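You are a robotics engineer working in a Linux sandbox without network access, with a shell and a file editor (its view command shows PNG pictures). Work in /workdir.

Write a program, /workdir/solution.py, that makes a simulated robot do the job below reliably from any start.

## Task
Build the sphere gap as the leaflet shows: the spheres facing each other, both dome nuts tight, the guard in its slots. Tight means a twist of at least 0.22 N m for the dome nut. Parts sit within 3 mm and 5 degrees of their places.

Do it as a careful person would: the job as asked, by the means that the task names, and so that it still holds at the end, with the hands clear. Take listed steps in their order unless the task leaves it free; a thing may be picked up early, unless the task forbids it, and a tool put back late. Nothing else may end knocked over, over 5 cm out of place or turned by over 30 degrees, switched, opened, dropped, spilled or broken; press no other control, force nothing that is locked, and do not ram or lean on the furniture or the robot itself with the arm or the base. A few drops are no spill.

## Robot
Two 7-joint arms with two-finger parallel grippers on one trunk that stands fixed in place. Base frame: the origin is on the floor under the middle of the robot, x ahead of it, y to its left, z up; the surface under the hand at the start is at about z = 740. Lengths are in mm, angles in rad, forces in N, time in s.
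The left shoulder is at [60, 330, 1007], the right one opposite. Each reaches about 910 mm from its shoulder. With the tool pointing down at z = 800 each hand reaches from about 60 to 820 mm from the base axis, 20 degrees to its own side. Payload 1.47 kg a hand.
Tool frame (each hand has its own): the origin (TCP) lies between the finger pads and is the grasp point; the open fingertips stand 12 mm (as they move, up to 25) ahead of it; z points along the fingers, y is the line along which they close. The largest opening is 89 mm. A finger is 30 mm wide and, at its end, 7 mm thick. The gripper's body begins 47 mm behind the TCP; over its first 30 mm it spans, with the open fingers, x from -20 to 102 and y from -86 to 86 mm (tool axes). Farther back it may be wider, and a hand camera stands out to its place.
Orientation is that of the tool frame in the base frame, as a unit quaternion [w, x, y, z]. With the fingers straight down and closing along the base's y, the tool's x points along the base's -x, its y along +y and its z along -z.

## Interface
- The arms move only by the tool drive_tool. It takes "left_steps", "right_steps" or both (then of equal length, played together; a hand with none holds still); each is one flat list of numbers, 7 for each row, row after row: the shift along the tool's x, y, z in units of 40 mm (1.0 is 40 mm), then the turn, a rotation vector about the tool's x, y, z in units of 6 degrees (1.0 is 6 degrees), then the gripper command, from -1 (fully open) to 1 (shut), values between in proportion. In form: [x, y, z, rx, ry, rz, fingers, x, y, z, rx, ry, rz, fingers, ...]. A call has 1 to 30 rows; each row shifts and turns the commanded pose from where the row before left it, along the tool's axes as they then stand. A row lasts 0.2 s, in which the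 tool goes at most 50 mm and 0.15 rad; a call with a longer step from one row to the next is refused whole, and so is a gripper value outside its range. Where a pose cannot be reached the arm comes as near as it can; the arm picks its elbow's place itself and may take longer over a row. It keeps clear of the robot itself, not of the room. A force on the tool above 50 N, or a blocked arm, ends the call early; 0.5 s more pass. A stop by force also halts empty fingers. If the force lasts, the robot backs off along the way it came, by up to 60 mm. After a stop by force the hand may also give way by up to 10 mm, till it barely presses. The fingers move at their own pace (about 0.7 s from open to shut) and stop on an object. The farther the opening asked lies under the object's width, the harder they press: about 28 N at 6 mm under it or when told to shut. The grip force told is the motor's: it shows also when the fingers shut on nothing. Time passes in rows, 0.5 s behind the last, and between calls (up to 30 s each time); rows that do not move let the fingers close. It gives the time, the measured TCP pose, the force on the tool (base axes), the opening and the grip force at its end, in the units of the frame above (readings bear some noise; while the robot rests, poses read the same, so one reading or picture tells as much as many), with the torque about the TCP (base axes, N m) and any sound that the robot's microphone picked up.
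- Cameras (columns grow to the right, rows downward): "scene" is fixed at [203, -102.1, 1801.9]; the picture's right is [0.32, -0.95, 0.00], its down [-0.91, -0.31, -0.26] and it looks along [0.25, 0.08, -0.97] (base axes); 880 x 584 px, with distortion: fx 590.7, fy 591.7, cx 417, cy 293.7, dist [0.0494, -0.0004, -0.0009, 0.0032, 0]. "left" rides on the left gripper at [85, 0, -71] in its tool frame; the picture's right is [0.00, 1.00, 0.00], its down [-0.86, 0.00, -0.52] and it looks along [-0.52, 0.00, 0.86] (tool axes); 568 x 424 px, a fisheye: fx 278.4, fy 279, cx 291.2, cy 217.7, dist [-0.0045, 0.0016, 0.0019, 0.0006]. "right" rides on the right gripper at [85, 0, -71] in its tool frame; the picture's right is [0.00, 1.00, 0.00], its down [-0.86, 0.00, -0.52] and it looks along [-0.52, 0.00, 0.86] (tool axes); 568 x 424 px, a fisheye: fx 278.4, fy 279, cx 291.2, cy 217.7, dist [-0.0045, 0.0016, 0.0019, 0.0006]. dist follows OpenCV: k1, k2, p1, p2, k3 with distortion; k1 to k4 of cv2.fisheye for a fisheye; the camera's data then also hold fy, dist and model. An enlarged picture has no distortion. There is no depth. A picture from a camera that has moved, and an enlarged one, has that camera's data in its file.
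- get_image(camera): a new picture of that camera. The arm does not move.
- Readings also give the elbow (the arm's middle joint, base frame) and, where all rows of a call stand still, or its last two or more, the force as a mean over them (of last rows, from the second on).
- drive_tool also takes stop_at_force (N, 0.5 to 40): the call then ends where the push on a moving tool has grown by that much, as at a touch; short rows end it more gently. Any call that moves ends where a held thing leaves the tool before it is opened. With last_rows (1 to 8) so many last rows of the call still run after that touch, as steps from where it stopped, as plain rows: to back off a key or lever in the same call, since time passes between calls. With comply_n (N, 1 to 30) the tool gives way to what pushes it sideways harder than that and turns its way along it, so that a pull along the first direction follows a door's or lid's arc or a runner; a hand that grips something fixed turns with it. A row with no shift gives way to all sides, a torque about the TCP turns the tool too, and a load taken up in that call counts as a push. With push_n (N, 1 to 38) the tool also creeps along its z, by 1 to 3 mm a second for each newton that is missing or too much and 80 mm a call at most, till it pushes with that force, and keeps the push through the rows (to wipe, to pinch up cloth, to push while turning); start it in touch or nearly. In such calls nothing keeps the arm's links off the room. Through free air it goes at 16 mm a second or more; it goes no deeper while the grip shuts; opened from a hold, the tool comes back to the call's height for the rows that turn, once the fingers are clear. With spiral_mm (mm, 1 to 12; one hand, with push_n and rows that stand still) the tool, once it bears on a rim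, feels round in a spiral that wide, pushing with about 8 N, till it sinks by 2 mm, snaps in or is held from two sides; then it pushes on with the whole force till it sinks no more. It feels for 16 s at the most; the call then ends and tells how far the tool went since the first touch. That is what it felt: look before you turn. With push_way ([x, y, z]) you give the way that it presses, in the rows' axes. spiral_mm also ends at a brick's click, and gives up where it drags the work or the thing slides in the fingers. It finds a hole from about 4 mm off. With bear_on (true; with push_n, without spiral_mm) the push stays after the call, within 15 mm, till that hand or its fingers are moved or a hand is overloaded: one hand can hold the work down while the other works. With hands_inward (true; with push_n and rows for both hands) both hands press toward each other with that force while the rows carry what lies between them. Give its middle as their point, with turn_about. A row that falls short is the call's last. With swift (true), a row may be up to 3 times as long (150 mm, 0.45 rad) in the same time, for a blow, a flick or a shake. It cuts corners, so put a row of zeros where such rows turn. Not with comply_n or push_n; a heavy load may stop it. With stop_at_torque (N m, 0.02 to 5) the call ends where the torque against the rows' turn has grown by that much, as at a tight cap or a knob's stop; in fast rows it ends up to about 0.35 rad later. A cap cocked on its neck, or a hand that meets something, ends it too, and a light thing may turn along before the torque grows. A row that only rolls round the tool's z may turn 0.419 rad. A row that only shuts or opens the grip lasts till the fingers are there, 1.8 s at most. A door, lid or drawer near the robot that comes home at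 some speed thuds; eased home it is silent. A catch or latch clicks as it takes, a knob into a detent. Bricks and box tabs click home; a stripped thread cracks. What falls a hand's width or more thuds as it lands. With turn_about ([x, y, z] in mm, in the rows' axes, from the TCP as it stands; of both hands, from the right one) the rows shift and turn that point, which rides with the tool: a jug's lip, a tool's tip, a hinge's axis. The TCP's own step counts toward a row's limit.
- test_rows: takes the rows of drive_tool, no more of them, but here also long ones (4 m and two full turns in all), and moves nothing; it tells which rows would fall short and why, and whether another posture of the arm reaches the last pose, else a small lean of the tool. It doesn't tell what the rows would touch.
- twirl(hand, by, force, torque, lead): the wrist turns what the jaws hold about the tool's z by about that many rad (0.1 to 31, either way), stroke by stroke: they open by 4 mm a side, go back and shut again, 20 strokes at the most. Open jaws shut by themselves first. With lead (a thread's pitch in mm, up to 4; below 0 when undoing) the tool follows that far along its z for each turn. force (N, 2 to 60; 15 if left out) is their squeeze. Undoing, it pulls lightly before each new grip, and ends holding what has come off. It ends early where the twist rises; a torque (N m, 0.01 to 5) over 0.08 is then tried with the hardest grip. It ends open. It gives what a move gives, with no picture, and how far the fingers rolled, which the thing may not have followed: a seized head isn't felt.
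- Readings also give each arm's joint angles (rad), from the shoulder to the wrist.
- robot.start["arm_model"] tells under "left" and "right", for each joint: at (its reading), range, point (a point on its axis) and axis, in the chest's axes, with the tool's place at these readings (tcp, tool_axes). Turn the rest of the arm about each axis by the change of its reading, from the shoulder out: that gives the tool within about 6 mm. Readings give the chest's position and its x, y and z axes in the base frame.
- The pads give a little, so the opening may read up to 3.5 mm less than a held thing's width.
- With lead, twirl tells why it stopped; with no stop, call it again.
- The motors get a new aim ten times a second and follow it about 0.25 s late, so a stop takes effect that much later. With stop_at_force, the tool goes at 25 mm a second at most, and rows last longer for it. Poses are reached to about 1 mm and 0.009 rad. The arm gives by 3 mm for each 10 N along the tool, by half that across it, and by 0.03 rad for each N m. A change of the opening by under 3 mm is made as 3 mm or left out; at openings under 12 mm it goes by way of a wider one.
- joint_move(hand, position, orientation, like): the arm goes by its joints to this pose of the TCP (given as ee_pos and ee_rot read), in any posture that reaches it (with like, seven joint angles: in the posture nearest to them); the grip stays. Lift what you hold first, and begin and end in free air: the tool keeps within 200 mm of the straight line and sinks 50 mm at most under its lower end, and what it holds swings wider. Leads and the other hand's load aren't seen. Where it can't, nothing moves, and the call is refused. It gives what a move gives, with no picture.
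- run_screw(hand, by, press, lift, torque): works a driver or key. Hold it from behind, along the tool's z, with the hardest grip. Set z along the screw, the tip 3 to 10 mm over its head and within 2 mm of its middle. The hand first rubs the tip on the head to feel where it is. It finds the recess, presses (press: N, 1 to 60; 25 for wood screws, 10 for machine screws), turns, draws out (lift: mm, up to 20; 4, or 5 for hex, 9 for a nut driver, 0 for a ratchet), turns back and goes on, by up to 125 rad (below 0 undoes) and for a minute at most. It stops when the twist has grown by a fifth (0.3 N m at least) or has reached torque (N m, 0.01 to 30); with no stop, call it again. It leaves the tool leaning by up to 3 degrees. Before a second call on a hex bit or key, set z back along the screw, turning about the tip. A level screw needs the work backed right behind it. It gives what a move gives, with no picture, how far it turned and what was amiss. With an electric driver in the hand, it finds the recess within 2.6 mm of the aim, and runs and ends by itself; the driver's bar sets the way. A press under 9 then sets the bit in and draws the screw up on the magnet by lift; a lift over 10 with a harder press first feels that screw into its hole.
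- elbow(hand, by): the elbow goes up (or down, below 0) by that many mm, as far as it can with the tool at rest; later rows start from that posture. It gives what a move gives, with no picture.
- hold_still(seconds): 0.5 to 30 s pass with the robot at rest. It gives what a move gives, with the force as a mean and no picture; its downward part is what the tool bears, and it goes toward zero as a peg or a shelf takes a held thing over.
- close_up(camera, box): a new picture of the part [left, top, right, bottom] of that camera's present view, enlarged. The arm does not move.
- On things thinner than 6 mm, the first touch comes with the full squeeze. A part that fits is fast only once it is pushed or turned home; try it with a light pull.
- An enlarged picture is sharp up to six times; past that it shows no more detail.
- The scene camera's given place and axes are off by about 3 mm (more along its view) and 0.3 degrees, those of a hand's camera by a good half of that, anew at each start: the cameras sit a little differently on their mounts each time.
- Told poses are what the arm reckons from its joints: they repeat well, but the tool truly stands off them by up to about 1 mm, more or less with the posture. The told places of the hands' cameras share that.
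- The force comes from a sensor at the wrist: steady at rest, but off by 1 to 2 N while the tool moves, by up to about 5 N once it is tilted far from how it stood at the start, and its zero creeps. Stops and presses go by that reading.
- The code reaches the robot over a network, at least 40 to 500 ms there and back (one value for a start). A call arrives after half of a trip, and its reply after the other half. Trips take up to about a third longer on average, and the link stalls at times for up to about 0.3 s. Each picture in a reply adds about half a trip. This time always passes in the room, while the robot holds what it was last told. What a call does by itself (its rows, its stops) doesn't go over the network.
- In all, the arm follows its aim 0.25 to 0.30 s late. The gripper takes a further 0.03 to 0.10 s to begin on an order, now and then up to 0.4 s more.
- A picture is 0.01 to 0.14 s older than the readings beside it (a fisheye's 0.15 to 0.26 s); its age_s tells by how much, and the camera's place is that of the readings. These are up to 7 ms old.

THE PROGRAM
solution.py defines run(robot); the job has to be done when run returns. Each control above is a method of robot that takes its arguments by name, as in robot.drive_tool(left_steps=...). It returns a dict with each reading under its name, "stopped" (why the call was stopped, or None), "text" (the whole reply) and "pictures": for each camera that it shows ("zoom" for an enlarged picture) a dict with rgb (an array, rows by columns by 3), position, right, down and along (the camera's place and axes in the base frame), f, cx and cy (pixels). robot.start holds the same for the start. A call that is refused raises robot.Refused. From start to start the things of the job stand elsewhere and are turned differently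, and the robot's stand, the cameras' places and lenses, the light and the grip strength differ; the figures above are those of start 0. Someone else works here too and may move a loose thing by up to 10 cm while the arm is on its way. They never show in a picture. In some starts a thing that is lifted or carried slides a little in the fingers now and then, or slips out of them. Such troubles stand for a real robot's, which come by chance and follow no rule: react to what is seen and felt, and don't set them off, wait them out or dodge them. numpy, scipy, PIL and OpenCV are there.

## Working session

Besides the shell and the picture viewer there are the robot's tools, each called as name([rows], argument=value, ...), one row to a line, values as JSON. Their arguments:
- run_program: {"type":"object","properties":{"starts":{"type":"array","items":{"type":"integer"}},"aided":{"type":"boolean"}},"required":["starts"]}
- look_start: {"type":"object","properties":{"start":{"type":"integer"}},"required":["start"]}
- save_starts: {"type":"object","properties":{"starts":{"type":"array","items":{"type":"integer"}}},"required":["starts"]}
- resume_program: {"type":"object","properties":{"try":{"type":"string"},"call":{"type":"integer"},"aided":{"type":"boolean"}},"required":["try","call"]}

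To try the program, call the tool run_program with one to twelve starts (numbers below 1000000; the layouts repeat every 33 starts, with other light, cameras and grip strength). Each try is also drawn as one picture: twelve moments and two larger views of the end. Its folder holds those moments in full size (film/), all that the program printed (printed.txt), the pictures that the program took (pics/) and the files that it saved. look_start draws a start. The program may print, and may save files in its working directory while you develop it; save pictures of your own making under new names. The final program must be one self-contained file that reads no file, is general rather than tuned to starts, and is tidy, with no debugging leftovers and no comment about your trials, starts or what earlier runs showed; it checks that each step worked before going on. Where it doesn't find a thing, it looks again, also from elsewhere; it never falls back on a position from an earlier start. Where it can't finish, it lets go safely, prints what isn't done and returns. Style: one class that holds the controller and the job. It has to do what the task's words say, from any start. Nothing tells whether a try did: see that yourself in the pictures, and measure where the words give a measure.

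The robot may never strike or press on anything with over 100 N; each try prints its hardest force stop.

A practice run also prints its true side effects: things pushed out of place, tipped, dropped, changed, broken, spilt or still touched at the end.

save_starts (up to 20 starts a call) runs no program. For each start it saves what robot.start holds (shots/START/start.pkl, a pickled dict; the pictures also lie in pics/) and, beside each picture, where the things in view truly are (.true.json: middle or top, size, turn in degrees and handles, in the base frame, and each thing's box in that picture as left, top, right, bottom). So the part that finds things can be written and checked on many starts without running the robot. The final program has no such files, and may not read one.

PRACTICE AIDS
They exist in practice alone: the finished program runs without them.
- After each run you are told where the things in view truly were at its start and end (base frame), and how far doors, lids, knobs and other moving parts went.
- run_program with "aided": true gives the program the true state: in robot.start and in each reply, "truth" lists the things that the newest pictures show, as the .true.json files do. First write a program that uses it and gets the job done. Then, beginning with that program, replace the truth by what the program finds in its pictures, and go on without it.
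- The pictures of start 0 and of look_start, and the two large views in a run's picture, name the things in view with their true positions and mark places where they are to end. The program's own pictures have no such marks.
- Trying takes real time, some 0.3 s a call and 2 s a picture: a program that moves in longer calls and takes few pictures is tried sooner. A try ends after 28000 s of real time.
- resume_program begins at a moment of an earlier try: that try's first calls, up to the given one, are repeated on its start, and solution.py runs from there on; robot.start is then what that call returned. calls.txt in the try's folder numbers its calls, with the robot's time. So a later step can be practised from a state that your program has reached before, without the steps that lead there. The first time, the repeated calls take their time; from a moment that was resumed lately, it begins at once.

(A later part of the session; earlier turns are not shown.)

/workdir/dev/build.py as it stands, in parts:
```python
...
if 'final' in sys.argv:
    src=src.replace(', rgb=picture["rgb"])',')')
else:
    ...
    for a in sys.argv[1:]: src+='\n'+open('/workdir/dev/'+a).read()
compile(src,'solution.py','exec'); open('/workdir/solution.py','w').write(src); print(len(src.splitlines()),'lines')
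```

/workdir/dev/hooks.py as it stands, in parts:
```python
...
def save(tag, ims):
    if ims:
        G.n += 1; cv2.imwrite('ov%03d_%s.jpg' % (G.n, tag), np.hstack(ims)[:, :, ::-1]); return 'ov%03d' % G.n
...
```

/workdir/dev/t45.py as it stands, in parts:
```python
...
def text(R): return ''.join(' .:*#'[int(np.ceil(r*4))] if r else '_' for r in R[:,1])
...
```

run_program(starts=[450,451,452,453,454,455,456,457,458,459,460,461], aided=false)

```text
start 450: the program ran to its end; ended at 621 s after 406 calls; force stops 0; side effects: none; picture: runs/053_start450/film.png
truly, at the start (base frame, mm): electrode post middle [457.0, 140.0, 816.0], turned 155.0 degrees; sphere electrode middle [314.0, 234.0, 757.0], turned -60.0 degrees; electrode post middle [495.0, 65.0, 816.0], turned -47.0 degrees; sphere electrode middle [350.0, 87.0, 757.0], turned -127.0 degrees; spark guard middle [503.0, -222.0, 824.0], turned 47.0 degrees; dome nut middle [427.0, -119.0, 752.0], turned -99.0 degrees; dome nut middle [349.0, -287.0, 752.0], turned -82.0 degrees; arrester housing middle [510.0, -370.0, 791.0], turned -90.0 degrees; varistor middle [390.0, -350.0, 751.0], turned -90.0 degrees; varistor middle [390.0, -420.0, 751.0], turned -90.0 degrees; electrode holder middle [468.0, 259.0, 760.0], turned -90.0 degrees; varistor middle [390.0, -490.0, 751.0], turned -90.0 degrees; varistor middle [510.0, -470.0, 751.0], turned -90.0 degrees; leaflet middle [702.0, -61.0, 873.0], turned -96.0 degrees
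truly, at the end (base frame, mm): electrode post middle [490.0, -35.0, 818.0], turned 89.0 degrees; sphere electrode middle [490.0, -30.0, 867.0], turned 89.0 degrees; electrode post middle [490.0, 115.0, 818.0], turned -91.0 degrees; sphere electrode middle [490.0, 109.0, 867.0], turned -91.0 degrees; spark guard middle [490.0, 40.0, 838.0], turned 90.0 degrees; dome nut middle [490.0, -35.0, 884.0], turned -89.0 degrees; dome nut middle [490.0, 115.0, 884.0], turned -82.0 degrees; varistor middle [390.0, -350.0, 751.0], turned -90.0 degrees; arrester housing middle [510.0, -370.0, 791.0], turned -90.0 degrees; varistor middle [390.0, -420.0, 751.0], turned -90.0 degrees; electrode holder middle [468.0, 259.0, 760.0], turned -90.0 degrees; varistor middle [390.0, -490.0, 751.0], turned -90.0 degrees; varistor middle [510.0, -470.0, 751.0], turned -90.0 degrees
The sphere gap is built.

start 451: the program ran to its end; ended at 867 s after 576 calls; force stops 0; side effects: none; picture: runs/053_start451/film.png
truly, at the start (base frame, mm): electrode post middle [299.0, 252.0, 759.0], turned 83.0 degrees; sphere electrode middle [455.0, 14.0, 769.0], turned -168.0 degrees; electrode post middle [582.0, -69.0, 802.0], turned 19.0 degrees; sphere electrode middle [491.0, 179.0, 761.0], turned -107.0 degrees; spark guard middle [552.0, -271.0, 824.0], turned -132.0 degrees; dome nut middle [329.0, -199.0, 752.0], turned 57.0 degrees; dome nut middle [397.0, -260.0, 752.0], turned 58.0 degrees; electrode holder middle [483.0, 226.0, 760.0], turned -93.0 degrees; arrester housing middle [510.0, -420.0, 791.0], turned -90.0 degrees; varistor middle [390.0, -400.0, 751.0], turned -90.0 degrees; varistor middle [390.0, -470.0, 751.0], turned -90.0 degrees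; leaflet middle [734.0, -23.0, 873.0], turned -87.0 degrees; varistor middle [390.0, -540.0, 751.0], turned -90.0 degrees; varistor middle [510.0, -520.0, 751.0], turned -90.0 degrees
truly, at the end (base frame, mm): electrode post middle [490.0, 65.0, 818.0], turned -91.0 degrees; sphere electrode middle [490.0, 61.0, 867.0], turned -92.0 degrees; electrode post middle [490.0, -85.0, 818.0], turned 89.0 degrees; sphere electrode middle [490.0, -81.0, 867.0], turned 88.0 degrees; spark guard middle [490.0, -10.0, 838.0], turned -90.0 degrees; dome nut middle [490.0, -85.0, 884.0], turned 57.0 degrees; dome nut middle [490.0, 65.0, 884.0], turned 64.0 degrees; varistor middle [390.0, -400.0, 751.0], turned -90.0 degrees; arrester housing middle [510.0, -420.0, 791.0], turned -90.0 degrees; varistor middle [390.0, -470.0, 751.0], turned -90.0 degrees; electrode holder middle [482.0, 226.0, 760.0], turned -94.0 degrees; varistor middle [390.0, -540.0, 751.0], turned -90.0 degrees; varistor middle [510.0, -520.0, 751.0], turned -90.0 degrees
Trouble: there is no way for the post.
The sphere gap is built.

start 452: the program ran to its end; ended at 670 s after 428 calls; force stops 0; side effects: none; picture: runs/053_start452/film.png
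truly, at the start (base frame, mm): electrode post middle [523.0, 306.0, 802.0], turned 43.0 degrees; sphere electrode middle [403.0, 104.0, 757.0], turned 85.0 degrees; electrode post middle [655.0, 243.0, 802.0], turned 108.0 degrees; sphere electrode middle [337.0, 207.0, 757.0], turned -105.0 degrees; spark guard middle [524.0, -257.0, 824.0], turned 167.0 degrees; dome nut middle [441.0, -319.0, 752.0], turned 174.0 degrees; dome nut middle [399.0, -244.0, 752.0], turned -130.0 degrees; electrode holder middle [481.0, 232.0, 760.0], turned -85.0 degrees; varistor middle [440.0, -400.0, 751.0], turned -90.0 degrees; arrester housing middle [560.0, -420.0, 791.0], turned -90.0 degrees; varistor middle [440.0, -470.0, 751.0], turned -90.0 degrees; leaflet middle [763.0, -81.0, 873.0], turned -93.0 degrees
truly, at the end (base frame, mm): electrode post middle [540.0, -85.0, 818.0], turned 89.0 degrees; sphere electrode middle [540.0, -80.0, 867.0], turned 89.0 degrees; electrode post middle [540.0, 65.0, 818.0], turned 90.0 degrees; sphere electrode middle [540.0, 61.0, 867.0], turned -92.0 degrees; spark guard middle [540.0, -9.0, 838.0], turned 90.0 degrees; dome nut middle [540.0, 65.0, 884.0], turned 166.0 degrees; dome nut middle [540.0, -85.0, 884.0], turned -138.0 degrees; varistor middle [440.0, -400.0, 751.0], turned -90.0 degrees; arrester housing middle [560.0, -420.0, 791.0], turned -90.0 degrees; varistor middle [440.0, -470.0, 751.0], turned -90.0 degrees; electrode holder middle [481.0, 232.0, 760.0], turned -85.0 degrees; varistor middle [440.0, -540.0, 751.0], turned -90.0 degrees; varistor middle [560.0, -520.0, 751.0], turned -90.0 degrees
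The sphere gap is built.

start 453: the program ran to its end; ended at 1083 s after 631 calls; force stops 0; side effects: none; picture: runs/053_start453/film.png
truly, at the start (base frame, mm): electrode post middle [611.0, 216.0, 759.0], turned -79.0 degrees; sphere electrode middle [368.0, -22.0, 757.0], turned 168.0 degrees; electrode post middle [540.0, -31.0, 816.0], turned -4.0 degrees; sphere electrode middle [376.0, 190.0, 765.0], turned -70.0 degrees; spark guard middle [538.0, -343.0, 824.0], turned 112.0 degrees; dome nut middle [426.0, -219.0, 752.0], turned -57.0 degrees; dome nut middle [501.0, -249.0, 752.0], turned 119.0 degrees; arrester housing middle [510.0, -470.0, 791.0], turned -90.0 degrees; electrode holder middle [430.0, 172.0, 760.0], turned -86.0 degrees; varistor middle [390.0, -450.0, 751.0], turned -90.0 degrees; leaflet middle [744.0, -126.0, 873.0], turned -78.0 degrees; varistor middle [390.0, -520.0, 751.0], turned -90.0 degrees; varistor middle [510.0, -570.0, 751.0], turned -90.0 degrees; varistor middle [390.0, -590.0, 751.0], turned -90.0 degrees
truly, at the end (base frame, mm): electrode post middle [490.0, -135.0, 818.0], turned -91.0 degrees; sphere electrode middle [490.0, -132.0, 867.0], turned 88.0 degrees; electrode post middle [490.0, 15.0, 818.0], turned -90.0 degrees; sphere electrode middle [491.0, 9.0, 867.0], turned -91.0 degrees; spark guard middle [490.0, -60.0, 838.0], turned 90.0 degrees; dome nut middle [490.0, -135.0, 884.0], turned -42.0 degrees; dome nut middle [490.0, 15.0, 884.0], turned 128.0 degrees; varistor middle [390.0, -450.0, 751.0], turned -90.0 degrees; arrester housing middle [510.0, -470.0, 791.0], turned -90.0 degrees; varistor middle [390.0, -520.0, 751.0], turned -90.0 degrees; electrode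 holder middle [430.0, 174.0, 760.0], turned -87.0 degrees; varistor middle [390.0, -590.0, 751.0], turned -90.0 degrees; varistor middle [510.0, -570.0, 751.0], turned -90.0 degrees
Trouble: the left hand was stopped: stopped in row 1 (left hand): the held thing left the tool; the commanded pose is now the measured one.
Trouble: the right hand was stopped: stopped in row 4 (right hand): the held thing left the tool; the commanded pose is now the measured one.
The sphere gap is built.

start 454: the program ran to its end; ended at 756 s after 477 calls; force stops 0; side effects: none; picture: runs/053_start454/film.png
truly, at the start (base frame, mm): electrode post middle [386.0, 238.0, 802.0], turned 83.0 degrees; sphere electrode middle [577.0, 88.0, 763.0], turned -24.0 degrees; electrode post middle [580.0, -76.0, 816.0], turned 56.0 degrees; sphere electrode middle [538.0, 227.0, 777.0], turned -98.0 degrees; spark guard middle [480.0, -232.0, 824.0], turned 95.0 degrees; dome nut middle [580.0, -170.0, 752.0], turned -165.0 degrees; dome nut middle [411.0, -40.0, 752.0], turned 126.0 degrees; electrode holder middle [543.0, 231.0, 760.0], turned -98.0 degrees; leaflet middle [774.0, -10.0, 873.0], turned -90.0 degrees; varistor middle [440.0, -400.0, 751.0], turned -90.0 degrees; arrester housing middle [560.0, -420.0, 791.0], turned -90.0 degrees; varistor middle [440.0, -470.0, 751.0], turned -90.0 degrees
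truly, at the end (base frame, mm): electrode post middle [540.0, 65.0, 818.0], turned 89.0 degrees; sphere electrode middle [540.0, -80.0, 867.0], turned 90.0 degrees; electrode post middle [540.0, -85.0, 818.0], turned 89.0 degrees; sphere electrode middle [540.0, 60.0, 867.0], turned -90.0 degrees; spark guard middle [540.0, -10.0, 838.0], turned 90.0 degrees; dome nut middle [540.0, -85.0, 884.0], turned -175.0 degrees; dome nut middle [540.0, 65.0, 884.0], turned 127.0 degrees; varistor middle [440.0, -400.0, 751.0], turned -90.0 degrees; arrester housing middle [560.0, -420.0, 791.0], turned -90.0 degrees; varistor middle [440.0, -470.0, 751.0], turned -90.0 degrees; electrode holder middle [543.0, 231.0, 760.0], turned -98.0 degrees; varistor middle [440.0, -540.0, 751.0], turned -90.0 degrees; varistor middle [560.0, -520.0, 751.0], turned -90.0 degrees
Trouble: the left hand was stopped: stopped in row 3 (left hand): the held thing left the tool; the commanded pose is now the measured one.
The sphere gap is built.

start 455: the program ran to its end; ended at 713 s after 469 calls; force stops 0; side effects: none; picture: runs/053_start455/film.png
truly, at the start (base frame, mm): electrode post middle [466.0, 109.0, 802.0], turned -19.0 degrees; sphere electrode middle [505.0, -8.0, 768.0], turned -26.0 degrees; electrode post middle [472.0, 281.0, 812.0], turned -73.0 degrees; sphere electrode middle [358.0, 122.0, 757.0], turned -90.0 degrees; spark guard middle [611.0, -316.0, 824.0], turned -78.0 degrees; dome nut middle [623.0, -187.0, 752.0], turned 83.0 degrees; dome nut middle [518.0, -261.0, 752.0], turned 98.0 degrees; electrode holder middle [518.0, 221.0, 760.0], turned -97.0 degrees; varistor middle [440.0, -400.0, 751.0], turned -90.0 degrees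; arrester housing middle [560.0, -420.0, 791.0], turned -90.0 degrees; varistor middle [440.0, -470.0, 751.0], turned -90.0 degrees; leaflet middle [772.0, 46.0, 873.0], turned -86.0 degrees; varistor middle [440.0, -540.0, 751.0], turned -90.0 degrees; varistor middle [560.0, -520.0, 751.0], turned -90.0 degrees
truly, at the end (base frame, mm): electrode post middle [540.0, 65.0, 818.0], turned -91.0 degrees; sphere electrode middle [540.0, 60.0, 867.0], turned -91.0 degrees; electrode post middle [540.0, -85.0, 818.0], turned -91.0 degrees; sphere electrode middle [540.0, -80.0, 867.0], turned 89.0 degrees; spark guard middle [540.0, -10.0, 838.0], turned -90.0 degrees; dome nut middle [540.0, -85.0, 884.0], turned 94.0 degrees; dome nut middle [540.0, 65.0, 884.0], turned 102.0 degrees; varistor middle [440.0, -400.0, 751.0], turned -90.0 degrees; arrester housing middle [560.0, -420.0, 791.0], turned -90.0 degrees; varistor middle [440.0, -470.0, 751.0], turned -90.0 degrees; electrode holder middle [518.0, 221.0, 760.0], turned -97.0 degrees; varistor middle [440.0, -540.0, 751.0], turned -90.0 degrees; varistor middle [560.0, -520.0, 751.0], turned -90.0 degrees
Trouble: the electrode is not where it was.
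The sphere gap is built.

start 456: the program ran to its end; ended at 897 s after 471 calls; force stops 0; side effects: none; picture: runs/053_start456/film.png
truly, at the start (base frame, mm): electrode post middle [582.0, 188.0, 802.0], turned -3.0 degrees; sphere electrode middle [352.0, 306.0, 757.0], turned -61.0 degrees; electrode post middle [401.0, 113.0, 802.0], turned -145.0 degrees; sphere electrode middle [584.0, 310.0, 775.0], turned -167.0 degrees; spark guard middle [503.0, -187.0, 824.0], turned 104.0 degrees; dome nut middle [394.0, -109.0, 752.0], turned -86.0 degrees; dome nut middle [627.0, -253.0, 752.0], turned -142.0 degrees; electrode holder middle [509.0, 289.0, 760.0], turned -90.0 degrees; varistor middle [440.0, -350.0, 751.0], turned -90.0 degrees; arrester housing middle [560.0, -370.0, 791.0], turned -90.0 degrees; varistor middle [440.0, -420.0, 751.0], turned -90.0 degrees; leaflet middle [797.0, -39.0, 873.0], turned -85.0 degrees; varistor middle [440.0, -490.0, 751.0], turned -90.0 degrees; varistor middle [560.0, -470.0, 751.0], turned -90.0 degrees
truly, at the end (base frame, mm): electrode post middle [540.0, 114.0, 818.0], turned -90.0 degrees; sphere electrode middle [540.0, -30.0, 867.0], turned 90.0 degrees; electrode post middle [540.0, -35.0, 818.0], turned -91.0 degrees; sphere electrode middle [540.0, 109.0, 867.0], turned -90.0 degrees; spark guard middle [540.0, 40.0, 838.0], turned 90.0 degrees; dome nut middle [540.0, -35.0, 884.0], turned -97.0 degrees; dome nut middle [540.0, 114.0, 884.0], turned -135.0 degrees; varistor middle [440.0, -350.0, 751.0], turned -90.0 degrees; arrester housing middle [560.0, -370.0, 791.0], turned -90.0 degrees; varistor middle [440.0, -420.0, 751.0], turned -90.0 degrees;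 electrode holder middle [509.0, 289.0, 760.0], turned -90.0 degrees; varistor middle [440.0, -490.0, 751.0], turned -90.0 degrees; varistor middle [560.0, -470.0, 751.0], turned -90.0 degrees
Trouble: the right hand was stopped: stopped in row 9 (right hand): the held thing left the tool; the commanded pose is now the measured one.
The sphere gap is built.

start 457: the program ran to its end; ended at 783 s after 505 calls; force stops 0; side effects: none; picture: runs/053_start457/film.png
truly, at the start (base frame, mm): electrode post middle [479.0, 72.0, 802.0], turned -165.0 degrees; sphere electrode middle [239.0, 116.0, 757.0], turned -87.0 degrees; electrode post middle [374.0, -9.0, 802.0], turned 118.0 degrees; sphere electrode middle [353.0, 72.0, 757.0], turned -178.0 degrees; spark guard middle [379.0, -273.0, 824.0], turned 21.0 degrees; dome nut middle [280.0, -209.0, 752.0], turned 84.0 degrees; dome nut middle [286.0, -39.0, 752.0], turned 45.0 degrees; electrode holder middle [413.0, 191.0, 760.0], turned -88.0 degrees; arrester housing middle [460.0, -470.0, 791.0], turned -90.0 degrees; varistor middle [340.0, -450.0, 751.0], turned -90.0 degrees; leaflet middle [633.0, -152.0, 873.0], turned -88.0 degrees; varistor middle [340.0, -520.0, 751.0], turned -90.0 degrees; varistor middle [460.0, -570.0, 751.0], turned -90.0 degrees
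truly, at the end (base frame, mm): electrode post middle [440.0, 15.0, 818.0], turned -90.0 degrees; sphere electrode middle [440.0, -131.0, 867.0], turned 90.0 degrees; electrode post middle [440.0, -135.0, 818.0], turned 89.0 degrees; sphere electrode middle [439.0, 10.0, 867.0], turned -91.0 degrees; spark guard middle [440.0, -61.0, 838.0], turned 90.0 degrees; dome nut middle [440.0, -135.0, 884.0], turned 78.0 degrees; dome nut middle [440.0, 15.0, 884.0], turned 52.0 degrees; varistor middle [340.0, -450.0, 751.0], turned -90.0 degrees; arrester housing middle [460.0, -470.0, 791.0], turned -90.0 degrees; varistor middle [340.0, -520.0, 751.0], turned -90.0 degrees; electrode holder middle [413.0, 191.0, 760.0], turned -88.0 degrees; varistor middle [340.0, -590.0, 751.0], turned -90.0 degrees; varistor middle [460.0, -570.0, 751.0], turned -90.0 degrees
Trouble: there is no way for the electrode.
The sphere gap is built.

start 458: the program ran to its end; ended at 872 s after 507 calls; force stops 0; side effects: none; picture: runs/053_start458/film.png
truly, at the start (base frame, mm): electrode post middle [258.0, 14.0, 802.0], turned -121.0 degrees; sphere electrode middle [303.0, -31.0, 757.0], turned 97.0 degrees; electrode post middle [585.0, 248.0, 802.0], turned 138.0 degrees; sphere electrode middle [373.0, 95.0, 763.0], turned -176.0 degrees; spark guard middle [417.0, -252.0, 824.0], turned -166.0 degrees; dome nut middle [277.0, -75.0, 752.0], turned 62.0 degrees; dome nut middle [522.0, -9.0, 752.0], turned 31.0 degrees; electrode holder middle [420.0, 220.0, 760.0], turned -90.0 degrees; arrester housing middle [460.0, -420.0, 791.0], turned -90.0 degrees; varistor middle [340.0, -400.0, 751.0], turned -90.0 degrees; leaflet middle [698.0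, -25.0, 873.0], turned -81.0 degrees; varistor middle [340.0, -470.0, 751.0], turned -90.0 degrees; varistor middle [460.0, -520.0, 751.0], turned -90.0 degrees
truly, at the end (base frame, mm): electrode post middle [440.0, 65.0, 818.0], turned -91.0 degrees; sphere electrode middle [440.0, -82.0, 867.0], turned 89.0 degrees; electrode post middle [440.0, -85.0, 818.0], turned 89.0 degrees; sphere electrode middle [440.0, 61.0, 867.0], turned -91.0 degrees; spark guard middle [440.0, -10.0, 838.0], turned -90.0 degrees; dome nut middle [440.0, -85.0, 884.0], turned 74.0 degrees; dome nut middle [440.0, 65.0, 884.0], turned -16.0 degrees; varistor middle [340.0, -400.0, 751.0], turned -90.0 degrees; arrester housing middle [460.0, -420.0, 791.0], turned -90.0 degrees; varistor middle [340.0, -470.0, 751.0], turned -90.0 degrees; electrode holder middle [420.0, 220.0, 760.0], turned -90.0 degrees; varistor middle [340.0, -540.0, 751.0], turned -90.0 degrees; varistor middle [460.0, -520.0, 751.0], turned -90.0 degrees
Trouble: the right hand was stopped: stopped in row 3 (right hand): the held thing left the tool; the commanded pose is now the measured one.
The sphere gap is built.

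start 459: the program ran to its end; ended at 638 s after 448 calls; force stops 0; side effects: none; picture: runs/053_start459/film.png
truly, at the start (base frame, mm): electrode post middle [629.0, 22.0, 802.0], turned -64.0 degrees; sphere electrode middle [369.0, 202.0, 757.0], turned 119.0 degrees; electrode post middle [616.0, 111.0, 802.0], turned 102.0 degrees; sphere electrode middle [520.0, 174.0, 761.0], turned -142.0 degrees; spark guard middle [601.0, -274.0, 824.0], turned -14.0 degrees; dome nut middle [372.0, -94.0, 752.0], turned -39.0 degrees; dome nut middle [404.0, -265.0, 752.0], turned -59.0 degrees; varistor middle [440.0, -400.0, 751.0], turned -90.0 degrees; arrester housing middle [560.0, -420.0, 791.0], turned -90.0 degrees; electrode holder middle [536.0, 233.0, 760.0], turned -88.0 degrees; varistor middle [440.0, -470.0, 751.0], turned -90.0 degrees; varistor middle [440.0, -540.0, 751.0], turned -90.0 degrees; varistor middle [560.0, -520.0, 751.0], turned -90.0 degrees
truly, at the end (base frame, mm): electrode post middle [540.0, -85.0, 818.0], turned -91.0 degrees; sphere electrode middle [540.0, -81.0, 867.0], turned 90.0 degrees; electrode post middle [540.0, 65.0, 818.0], turned 89.0 degrees; sphere electrode middle [540.0, 60.0, 867.0], turned -91.0 degrees; spark guard middle [540.0, -10.0, 838.0], turned -90.0 degrees; dome nut middle [540.0, -85.0, 884.0], turned -44.0 degrees; dome nut middle [540.0, 65.0, 884.0], turned -50.0 degrees; varistor middle [440.0, -400.0, 751.0], turned -90.0 degrees; arrester housing middle [560.0, -420.0, 791.0], turned -90.0 degrees; varistor middle [440.0, -470.0, 751.0], turned -90.0 degrees; electrode holder middle [536.0, 233.0, 760.0], turned -88.0 degrees; varistor middle [440.0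, -540.0, 751.0], turned -90.0 degrees; varistor middle [560.0, -520.0, 751.0], turned -90.0 degrees
The sphere gap is built.

start 460: the program ran to its end; ended at 666 s after 446 calls; force stops 0; side effects: none; picture: runs/053_start460/film.png
truly, at the start (base frame, mm): electrode post middle [363.0, 13.0, 763.0], turned -53.0 degrees; sphere electrode middle [346.0, -134.0, 757.0], turned 14.0 degrees; electrode post middle [630.0, 211.0, 802.0], turned 74.0 degrees; sphere electrode middle [396.0, 143.0, 777.0], turned -85.0 degrees; spark guard middle [535.0, -277.0, 824.0], turned 125.0 degrees; dome nut middle [385.0, -50.0, 752.0], turned -95.0 degrees; dome nut middle [380.0, -279.0, 752.0], turned 9.0 degrees; electrode holder middle [401.0, 148.0, 760.0], turned -85.0 degrees; varistor middle [390.0, -450.0, 751.0], turned -90.0 degrees; arrester housing middle [510.0, -470.0, 791.0], turned -90.0 degrees; leaflet middle [713.0, -51.0, 873.0], turned -89.0 degrees; varistor middle [390.0, -520.0, 751.0], turned -90.0 degrees
truly, at the end (base frame, mm): electrode post middle [490.0, -135.0, 818.0], turned -91.0 degrees; sphere electrode middle [490.0, -131.0, 867.0], turned 88.0 degrees; electrode post middle [490.0, 15.0, 818.0], turned 89.0 degrees; sphere electrode middle [490.0, 9.0, 867.0], turned -91.0 degrees; spark guard middle [490.0, -60.0, 838.0], turned 90.0 degrees; dome nut middle [490.0, 15.0, 884.0], turned -97.0 degrees; dome nut middle [490.0, -135.0, 884.0], turned 21.0 degrees; varistor middle [390.0, -450.0, 751.0], turned -90.0 degrees; arrester housing middle [510.0, -470.0, 791.0], turned -90.0 degrees; varistor middle [390.0, -520.0, 751.0], turned -90.0 degrees; electrode holder middle [401.0, 148.0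, 760.0], turned -85.0 degrees; varistor middle [390.0, -590.0, 751.0], turned -90.0 degrees; varistor middle [510.0, -570.0, 751.0], turned -90.0 degrees
The sphere gap is built.

start 461: the program ran to its end; ended at 1177 s after 661 calls; force stops 0; side effects: none; picture: runs/053_start461/film.png
truly, at the start (base frame, mm): electrode post middle [731.0, -40.0, 802.0], turned -112.0 degrees; sphere electrode middle [533.0, -24.0, 763.0], turned -164.0 degrees; electrode post middle [529.0, 261.0, 802.0], turned 6.0 degrees; sphere electrode middle [647.0, 90.0, 771.0], turned -16.0 degrees; spark guard middle [589.0, -280.0, 824.0], turned -31.0 degrees; dome nut middle [534.0, -112.0, 752.0], turned 86.0 degrees; dome nut middle [494.0, -216.0, 752.0], turned 93.0 degrees; electrode holder middle [653.0, 217.0, 760.0], turned -94.0 degrees; varistor middle [540.0, -400.0, 751.0], turned -90.0 degrees; varistor middle [540.0, -470.0, 751.0], turned -90.0 degrees; arrester housing middle [660.0, -420.0, 791.0], turned -90.0 degrees
truly, at the end (base frame, mm): electrode post middle [640.0, -85.0, 818.0], turned -91.0 degrees; sphere electrode middle [640.0, -81.0, 867.0], turned 89.0 degrees; electrode post middle [640.0, 65.0, 818.0], turned 89.0 degrees; sphere electrode middle [641.0, 60.0, 867.0], turned -90.0 degrees; spark guard middle [640.0, -10.0, 838.0], turned -90.0 degrees; dome nut middle [640.0, -85.0, 884.0], turned 85.0 degrees; dome nut middle [640.0, 65.0, 884.0], turned 132.0 degrees; varistor middle [540.0, -400.0, 751.0], turned -90.0 degrees; arrester housing middle [660.0, -420.0, 791.0], turned -90.0 degrees; varistor middle [540.0, -470.0, 751.0], turned -90.0 degrees; varistor middle [540.0, -540.0, 751.0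], turned -90.0 degrees; electrode holder middle [657.0, 215.0, 760.0], turned -91.0 degrees; varistor middle [660.0, -520.0, 751.0], turned -90.0 degrees
Trouble: the left hand was stopped: stopped in row 15 (left hand): the held thing left the tool; the commanded pose is now the measured one.
Trouble: the left hand was stopped: stopped in row 6 (left hand): the held thing left the tool; the commanded pose is now the measured one.
Trouble: the right hand was stopped: stopped in row 3 (right hand): the held thing left the tool; the commanded pose is now the measured one.
The sphere gap is built.
```

```bash
cd /workdir/runs; ls 053_start451 053_start451/film; head -c 1500 053_start451/calls.txt; echo; cat 053_start451/printed.txt; grep -n -i "torque" 053_start451/calls.txt | head -5 | cut -c1-400
```

```text
053_start451:
calls.txt
film
film.png
pics
printed.txt
solution.py

053_start451/film:
00_0s.png
01_41s.png
02_85s.png
03_117s.png
04_151s.png
05_192s.png
06_271s.png
07_351s.png
08_440s.png
09_545s.png
10_749s.png
11_867s.png
1 1.2 s drive_tool
2 1.3 s get_image
3 1.5 s get_image
4 3.2 s drive_tool
5 3.3 s get_image
6 3.5 s get_image
7 6.8 s drive_tool
8 6.9 s get_image
9 7.0 s get_image
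10 7.2 s close_up
11 7.3 s close_up
12 10.2 s drive_tool
13 10.3 s get_image
14 10.5 s get_image
15 13.4 s drive_tool
16 13.5 s get_image
17 13.7 s get_image
18 13.8 s close_up
19 14.0 s close_up
20 17.2 s drive_tool
21 17.3 s get_image
22 17.5 s get_image
23 22.4 s drive_tool
24 23.7 s joint_move
25 41.0 s close_up
26 41.2 s close_up
27 54.9 s test_rows
28 58.2 s drive_tool
29 59.5 s drive_tool
30 59.6 s close_up
31 60.9 s drive_tool
32 63.5 s drive_tool
33 63.5 s close_up
34 64.5 s drive_tool
35 65.2 s drive_tool
36 66.0 s drive_tool
37 67.4 s drive_tool
38 68.5 s drive_tool
39 71.5 s drive_tool
40 71.6 s close_up
41 71.8 s close_up
42 73.7 s drive_tool
43 74.5 s drive_tool
44 75.4 s drive_tool
45 78.0 s drive_tool
46 79.2 s drive_tool
47 80.8 s drive_tool
48 80.9 s close_up
49 81.1 s close_up
50 81.2 s close_up
51 82.6 s drive_tool
52 84.6 s drive_tool
53 84.7 s get_image
54 84.8 s get_image
55 95.9 s test_rows
56 98.5 s drive_tool
57 99.8 s drive_tool
58 99.9 s close_up
59 102.0 s drive_tool
60 104.3 s drive_tool
61 104.4 s close_up
62 105.5 s drive_tool
63 106.3 s drive_tool
64 107.0 s drive_tool
65 108.4 s drive_tool
66 110.3 s drive_tool
67 117.2 s drive_tool
68 121.6 s drive_tool
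69 121.7 s close_up
70 121.8 s close_up
71 125.0 s drive_tool
72 125.8 s drive_tool
73 126.6 s drive_tool
74 129.1 s drive_tool

Trouble: there is no way for the post.
The sphere gap is built.
```

View /workdir/runs/053_start461/film.png

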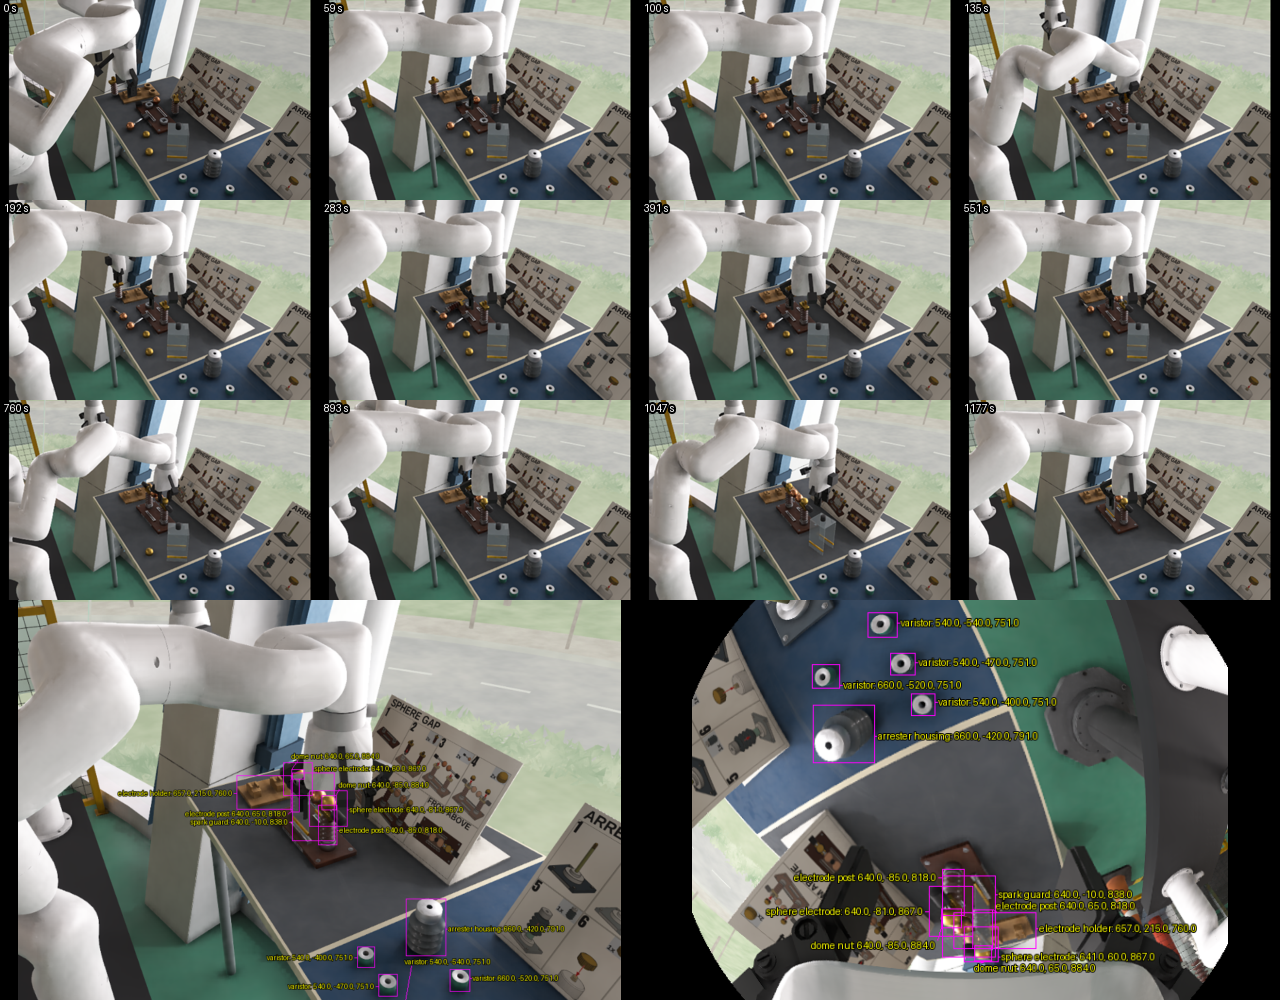

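View /workdir/runs/053_start451/film.png

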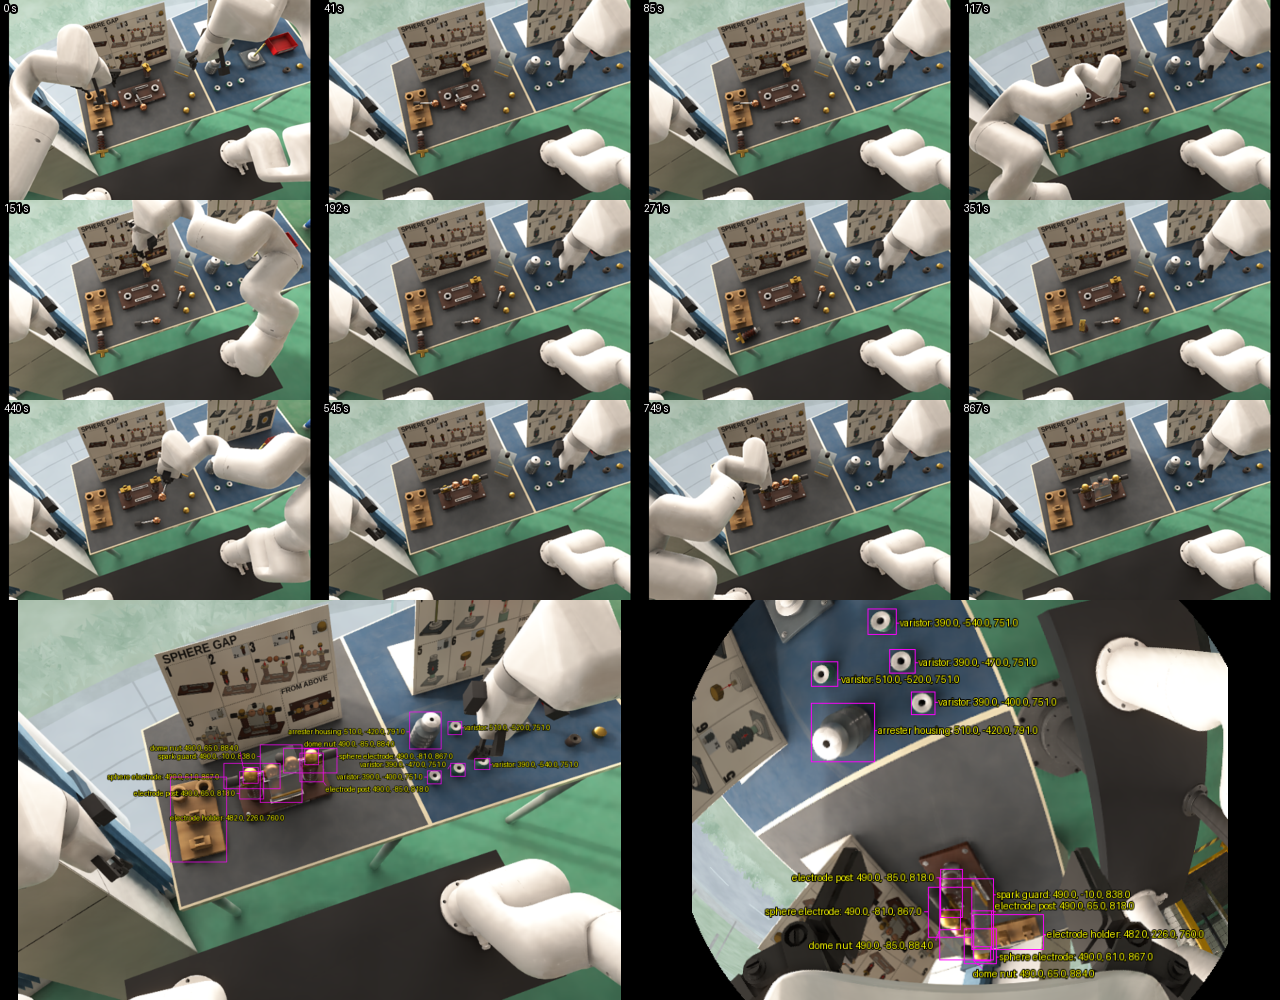

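```bash
cd /workdir/runs; for d in 053_start*; do cmp -s $d/solution.py /workdir/solution.py && echo -n "same " || echo -n "DIFF "; done; echo
grep -h -c "held thing left" 053_start*/printed.txt | tr '\n' ' '; echo
grep -n -i "twist\|pull" /workdir/dev/hooks.py | head
for d in 052_start*; do echo -n "$d: "; grep -i -E "pull_tight|twist" $d/log.txt | tail -2 | cut -c1-220 | tr '\n' '|'; echo; done
python3 - <<'E'
import re
a=open('/workdir/runs/052_start449/solution.py').read(); b=open('/workdir/solution.py').read()
print(a.replace(', rgb=picture["rgb"])',')').startswith(b))
E
```

```text
same same same same same same same same same same same same 
0 0 0 2 1 0 1 0 1 0 0 3 
052_start438: 
052_start439: 
052_start440: 
052_start441: 
052_start442: 
052_start443: 
052_start444: 
052_start445: 
052_start446: 
052_start447: 
052_start448: 
052_start449: 
True
```

```bash
cd /workdir/runs; python3 - <<'E'
from PIL import Image, ImageDraw
import glob
ds=sorted(glob.glob('053_start*'))
W,H=440,292
m=Image.new('RGB',(4*W,3*H))
for i,d in enumerate(ds):
    f=sorted(glob.glob(d+'/film/*.png'))[-1]
    im=Image.open(f).convert('RGB').resize((W,H),Image.LANCZOS)
    ImageDraw.Draw(im).text((4,4),d,fill='yellow')
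    m.paste(im,((i%4)*W,(i//4)*H))
m.save('/workdir/dev/ends_053.png')
E
```

```text
(no output)
```

View /workdir/dev/ends_053.png

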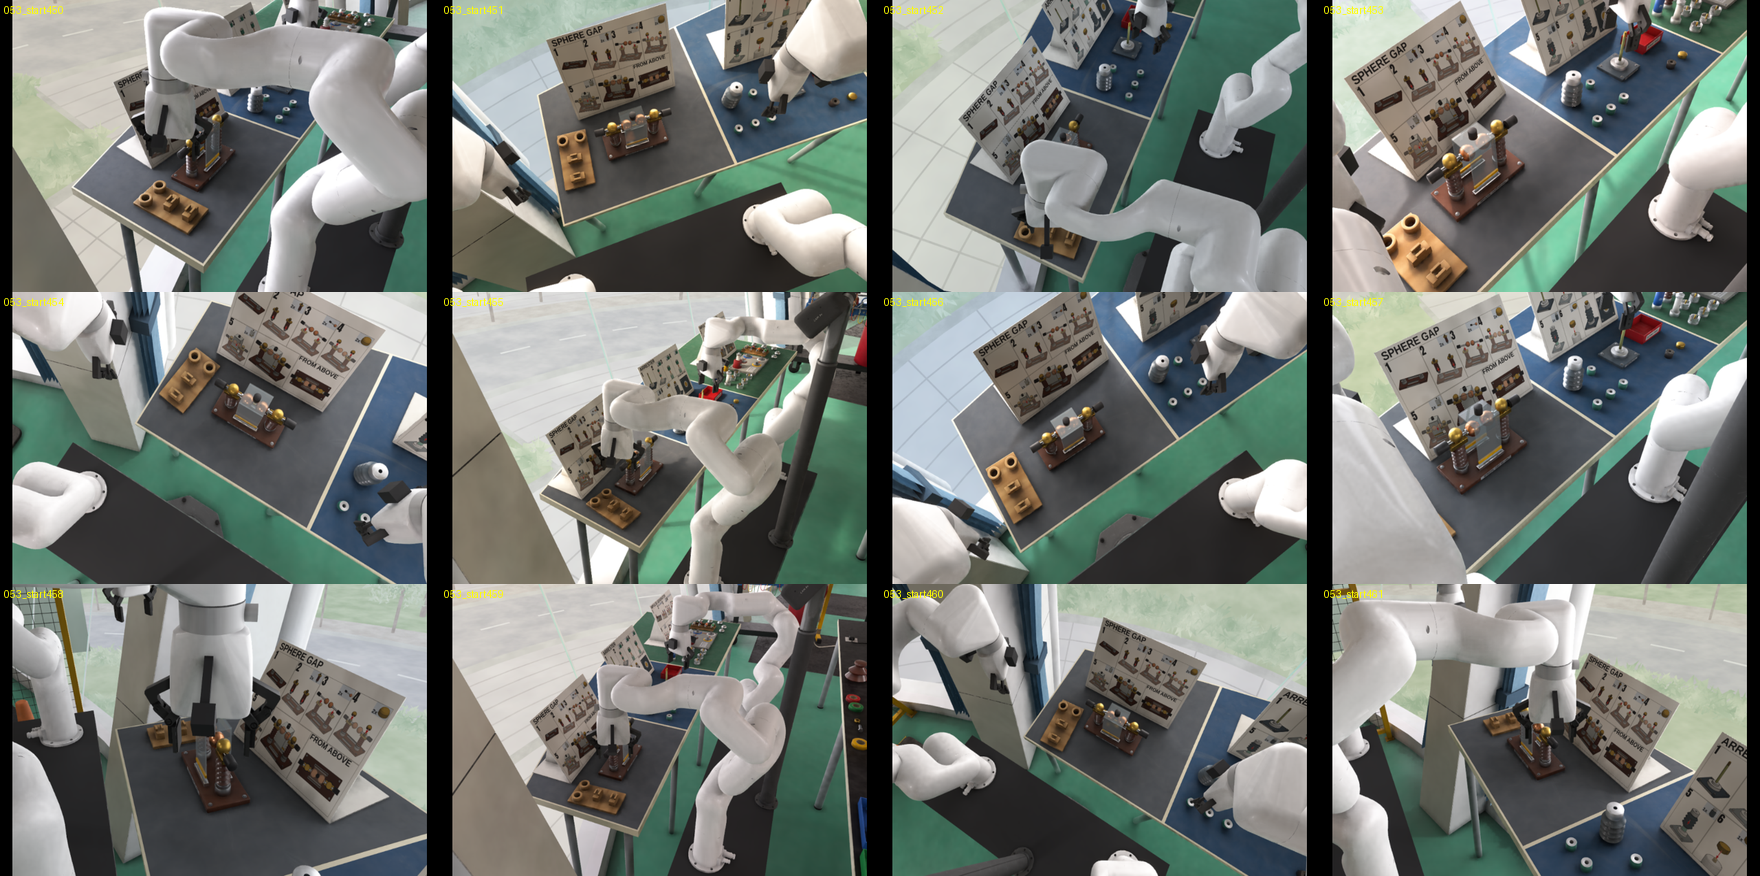

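```bash
cd /workdir/runs; grep -n -i "torque" /workdir/dev/hooks.py | cut -c1-260; tail -n 140 052_start449/log.txt | head -60 | cut -c1-200
```

```text
47:    if r.get('stopped') and not ('stop_at_force' in k or 'stop_at_torque' in k): log('STOP', name, r['stopped'])
91:wrap('roll', lambda s, r, h, d, *a, **k: log('  roll %.1f' % d, 'yaw %.1f z %.1f' % (np.degrees(lean_and_yaw(s.tool(h))[1]), s.tool(h)[2, 3]), 'w', s.width(h), s.state[h + '_force'], s.state[h + '_wrist_torque'], str(r)[:18]))
  52  104  241 JM t: 103.7 left_ee_pos: [313.0, 385.0, 1076.2] left_ee_rot: [-0.001, 0.543, 0.84, -0.001] left_force: [0.3, -0.1, 0.1] left_wrist_torque: [0.02, 0.03, 0.01] left_gripper_width: 88.8 le
  52  104  241  unwound left [ 1.  -1.1 -0.6  2.3 -0.6  1.8  2.6] [ 0.1 -0.8 -0.2  2.4 -0.1  1.6  1.9]
  54  104  244  glance g0.45 p0.47 p0.42 e0.49 e0.51 n0.60 n0.65
  54  104  246 PLAN seat right post[532.8  38.2 802. ] t0 y128 -> [438.9 -34.8 756. ] cost 0.3 care 1.0 w24 open 44 depth 8 tilt 0/0 yaw 128/90
  57  110  253  confirm 1.5 ov006 d[-0.3  1.4  0.2] r[-0.1  0.1  0.1] met 0.48 n9 fresh 0.56 
  60  114  257  confirm 0.6 ov007 d[0.1 0.4 0. ] r[-0.1  0.   0.3] met 0.51 n2 fresh 0.49 
  64  119  262   shut 24.0 None
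  64  119  262  pick True width 24.0 [0.2, -0.1, 1.1] 
  68  123  270  sight 2.2 ov008 d[-0.7 -1.1 -2.5] r[ 1.  -0.2 -0.2] met 0.42 n2 w 24.0  
  74  128  278  sight 0.6 ov009 d[-0.6  0.6 -2.8] r[ 0.1  0.6 -0.1] met 0.46 n2 w 24.0  
  78  136  287  lower 0.4 [0.4, 0.1, -1.8] stopped in row 19 
  82  140  294  seated post#[438.8 -34.6 818.4] t0 y90 ov010 d[0.2 0.1 0.1] r[-0.1  0.1 -0. ] met 0.63 n2 
  86  144  300  glance g0.45 p0.50 e0.49 e0.48 n0.62 n0.65
  86  144  302 PLAN seat left post[270.9 302.5 802. ] t0 y-133 -> [439.5 115.2 756. ] cost 0.7 care 1.0 w24 open 44 depth 8 tilt 0/0 yaw -133/-90
  89  149  308  confirm 1.1 ov011 d[-0.4 -1.   0.2] r[ 0.2 -0.2 -0. ] met 0.48 n9 fresh 0.60 
  92  154  314  confirm 0.6 ov012 d[-0.  -0.5  0.1] r[ 0.1 -0.2 -0.2] met 0.61 n2 fresh 0.60 
  96  159  318   shut 24.0 None
  96  159  318  pick True width 24.0 [0.0, 0.0, 0.3] 
 100  164  331  sight 1.5 ov013 d[-0.4  0.6 -2.5] r[-0.9 -0.3  0.1] met 0.47 n2 w 24.0  
 106  170  340  sight 0.8 ov014 d[-0.1 -0.1 -3.5] r[-0.5 -0.1  0.4] met 0.47 n2 w 24.0  
 110  178  350  lower 0.2 [0.6, -0.1, -2.2] stopped in row 20 
 114  182  356  seated post#[439.3 115.  818.4] t0 y-90 ov015 d[-0.3  0.2  0.2] r[ 0.1  0.2 -0.2] met 0.62 n2 
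 118  186  362  glance g0.45 e0.49 e0.48 n0.63 n0.66
 118  186  369 PLAN seat left electrode[316.2 181.5 763.3] t79 y76 -> [439.4 114.8 867.4] cost 2.0 care 1.0 w24 open 44 depth 9 tilt 5/15 yaw 76/-91
 121  199  378  confirm 0.8 ov016 d[-0.1  0.1 -0.4] r[-0.3  0.1  0.1] met 0.53 n9 fresh 0.56 
 124  203  384  confirm 1.4 ov017 d[-0.2 -0.7 -0.4] r[-0.7  0.5  0.2] met 0.60 n2 fresh 0.61 
 128  208  388   shut 24.0 None
 128  208  388  pick True width 24.0 [-0.2, 0.3, 1.5] 
 137  224  412  sight 1.5 ov018 d[-1.1 -1.  -2.8] r[-6.4  0.1 -0.8] met 0.46 n2 w 24.0  
 143  229  420  sight 0.5 ov019 d[-0.5 -0.9 -1.4] r[-5.7  0.  -0.6] met 0.39 n2 w 24.0  
 147  238  429  lower -0.7 [0.6, 0.6, -0.2] stopped in row 19 
 151  241  437  seated electrode#[438.9 109.5 867.1] t90 y-90 ov020 d[-0.  -0.7  0.2] r[0.1 0.2 0.2] met 0.65 n2 
 154  247  441 JM t: 246.6 left_ee_pos: [313.0, 386.1, 1073.3] left_ee_rot: [0.001, 0.544, 0.839, -0.001] left_force: [0.1, -0.1, 0.1] left_wrist_torque: [0.01, 0.01, 0.0] left_gripper_width: 88.8 lef
 154  247  441  unwound left [ 0.8 -1.  -0.6  2.3 -0.5  1.7  2.4] [ 0.1 -0.8 -0.2  2.4 -0.1  1.5  1.9]
 156  247  445  glance g0.45 e0.47 n0.60 n0.66
 156  247  453 PLAN seat right electrode[279.2   1.5 757.4] t86 y-80 -> [438.9 -34.5 867.4] cost 2.1 care 1.0 w24 open 44 depth 9 tilt 4/1 yaw -80/90
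 159  259  461  confirm 0.4 ov021 d[ 0.1 -0.  -0. ] r[-0.2 -0.2 -0. ] met 0.53 n3 fresh 0.48 
 162  263  465  confirm 1.8 ov022 d[-0.1 -1.3 -0.7] r[-0.4 -0.2 -0.1] met 0.55 n3 fresh 0.51 
 166  268  470   shut 23.6 None
 166  268  470  pick True width 23.6 [0.3, -0.1, 1.3] 
 171  279  486  sight 2.4 ov023 d[-0.4 -4.8  2.4] r[-6.1  0.   1.3] met 0.36 n2 w 23.6  
 177  284  494  sight 0.7 ov024 d[-0.6  0.3 -1.2] r[1.4 0.  0.3] met 0.37 n2 w 23.6  
 181  292  502  lower -0.6 [-0.9, 0.3, 1.1] stopped in row 18 
 185  295  510  seated electrode#[439.  -29.7 867.3] t90 y90 ov025 d[-0.6  0.4  0.3] r[-0.1  0.   0.7] met 0.64 n2 
 188  301  514 JM t: 300.9 left_ee_pos: [313.0, 386.1, 1073.5] left_ee_rot: [0.003, 0.543, 0.84, -0.001] left_force: [0.0, -0.2, 0.0] left_wrist_torque: [0.02, -0.01, -0.01] left_gripper_width: 88.8 l
 188  301  514  unwound right [ 0.6 -0.8 -0.3  2.4 -0.2  1.6  2.4] [ 0.1 -0.8  0.   2.4  0.   1.5  2.1]
 190  301  517  glance g0.45 n0.61 n0.65
 190  301  523 PLAN seat right nut[ 287.  -140.1  751.9] t0 y-30 -> [438.9 -34.5 876.4] cost 1.2 care 1.0 w33 open 53 depth 7 tilt 0/0 yaw -75/-80
 193  312  535  confirm 0.9 ov026 d[ 0.8  0.2 -0. ] r[-0.  0. -0.] met 0.58 n9 fresh 0.46 
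 196  319  541  confirm 1.0 ov027 d[ 0.7 -0.7 -0. ] r[-0.  -0.   0.1] met 0.58 n2 fresh 0.54 
 200  324  545   shut 34.0 None
 200  324  545  pick True width 34.0 [0.1, 0.0, 0.7] 
 206  331  561  sight 0.5 ov028 d[ 0.6 -1.  -2.8] r[-0.2 -0.1  0. ] met 0.43 n2 w 34.0  
 212  336  569  sight 0.3 ov029 d[ 0.6 -4.4 -2.6] r[-0.1 -0.  -0. ] met 0.40 n2 w 34.0  
 216  342  577  lower -0.2 [-0.4, 0.6, 0.5] stopped in row 10 
 220  345  583  seated nut#[438.9 -34.8 888.5] t0 y-35 ov030 d[-0.6 -0.2  0.4] r[-0.  -0.  -0.1] met 0.61 n2 
 223  355  590 JM t: 354.8 left_ee_pos: [313.1, 386.2, 1073.5] left_ee_rot: [0.002, 0.543, 0.84, 0.0] left_force: [0.1, -0.2, -0.1] left_wrist_torque: [0.03, 0.01, -0.01] left_gripper_width: 88.8 left
 223  355  590  unwound right [ 0.5 -0.8 -0.3  2.4 -0.2  1.6  2.4] [ 0.1 -0.8  0.   2.4  0.   1.5  2.1]
 225  355  594  glance g0.45 n0.66
 231  370  610   roll -0.0 yaw -7.0 z 936.2 w 43.6 [-0.4, 0.4, 1.2] [-0.06, -0.06, 0.0] None
```

```bash
cd /workdir/runs; python3 - <<'E'
import re,glob
allp=[]
for d in sorted(glob.glob('052_start*')):
    peaks=[];cur=None
    for l in open(d+'/log.txt'):
        m=re.search(r'roll (-?[\d.]+) yaw .*\] \[(.*?)\]',l)
        if not m: continue
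        if m.group(1)=='1.5':
            cur=max(cur or 0,float(m.group(2).split(',')[2]))
        elif cur is not None:
            peaks.append(cur);cur=None
    print(d,peaks); allp+=peaks
print(min(allp),max(allp),len(allp))
E
ls -la /workdir/solution.py; python3 -c "import ast;ast.parse(open('/workdir/solution.py').read());print('ok')"
```

```text
052_start438 [0.35, 0.35]
052_start439 [0.39, 0.35]
052_start440 [0.37, 0.32]
052_start441 [0.36, 0.35]
052_start442 [0.36, 0.34]
052_start443 [0.38, 0.36]
052_start444 [0.36, 0.33]
052_start445 [0.39, 0.35]
052_start446 [0.39, 0.4]
052_start447 [0.34, 0.37]
052_start448 [0.34, 0.35]
052_start449 [0.33, 0.34]
0.32 0.4 24
-rw-r--r-- 1 agent agent 94880 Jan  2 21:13 /workdir/solution.py
ok
```

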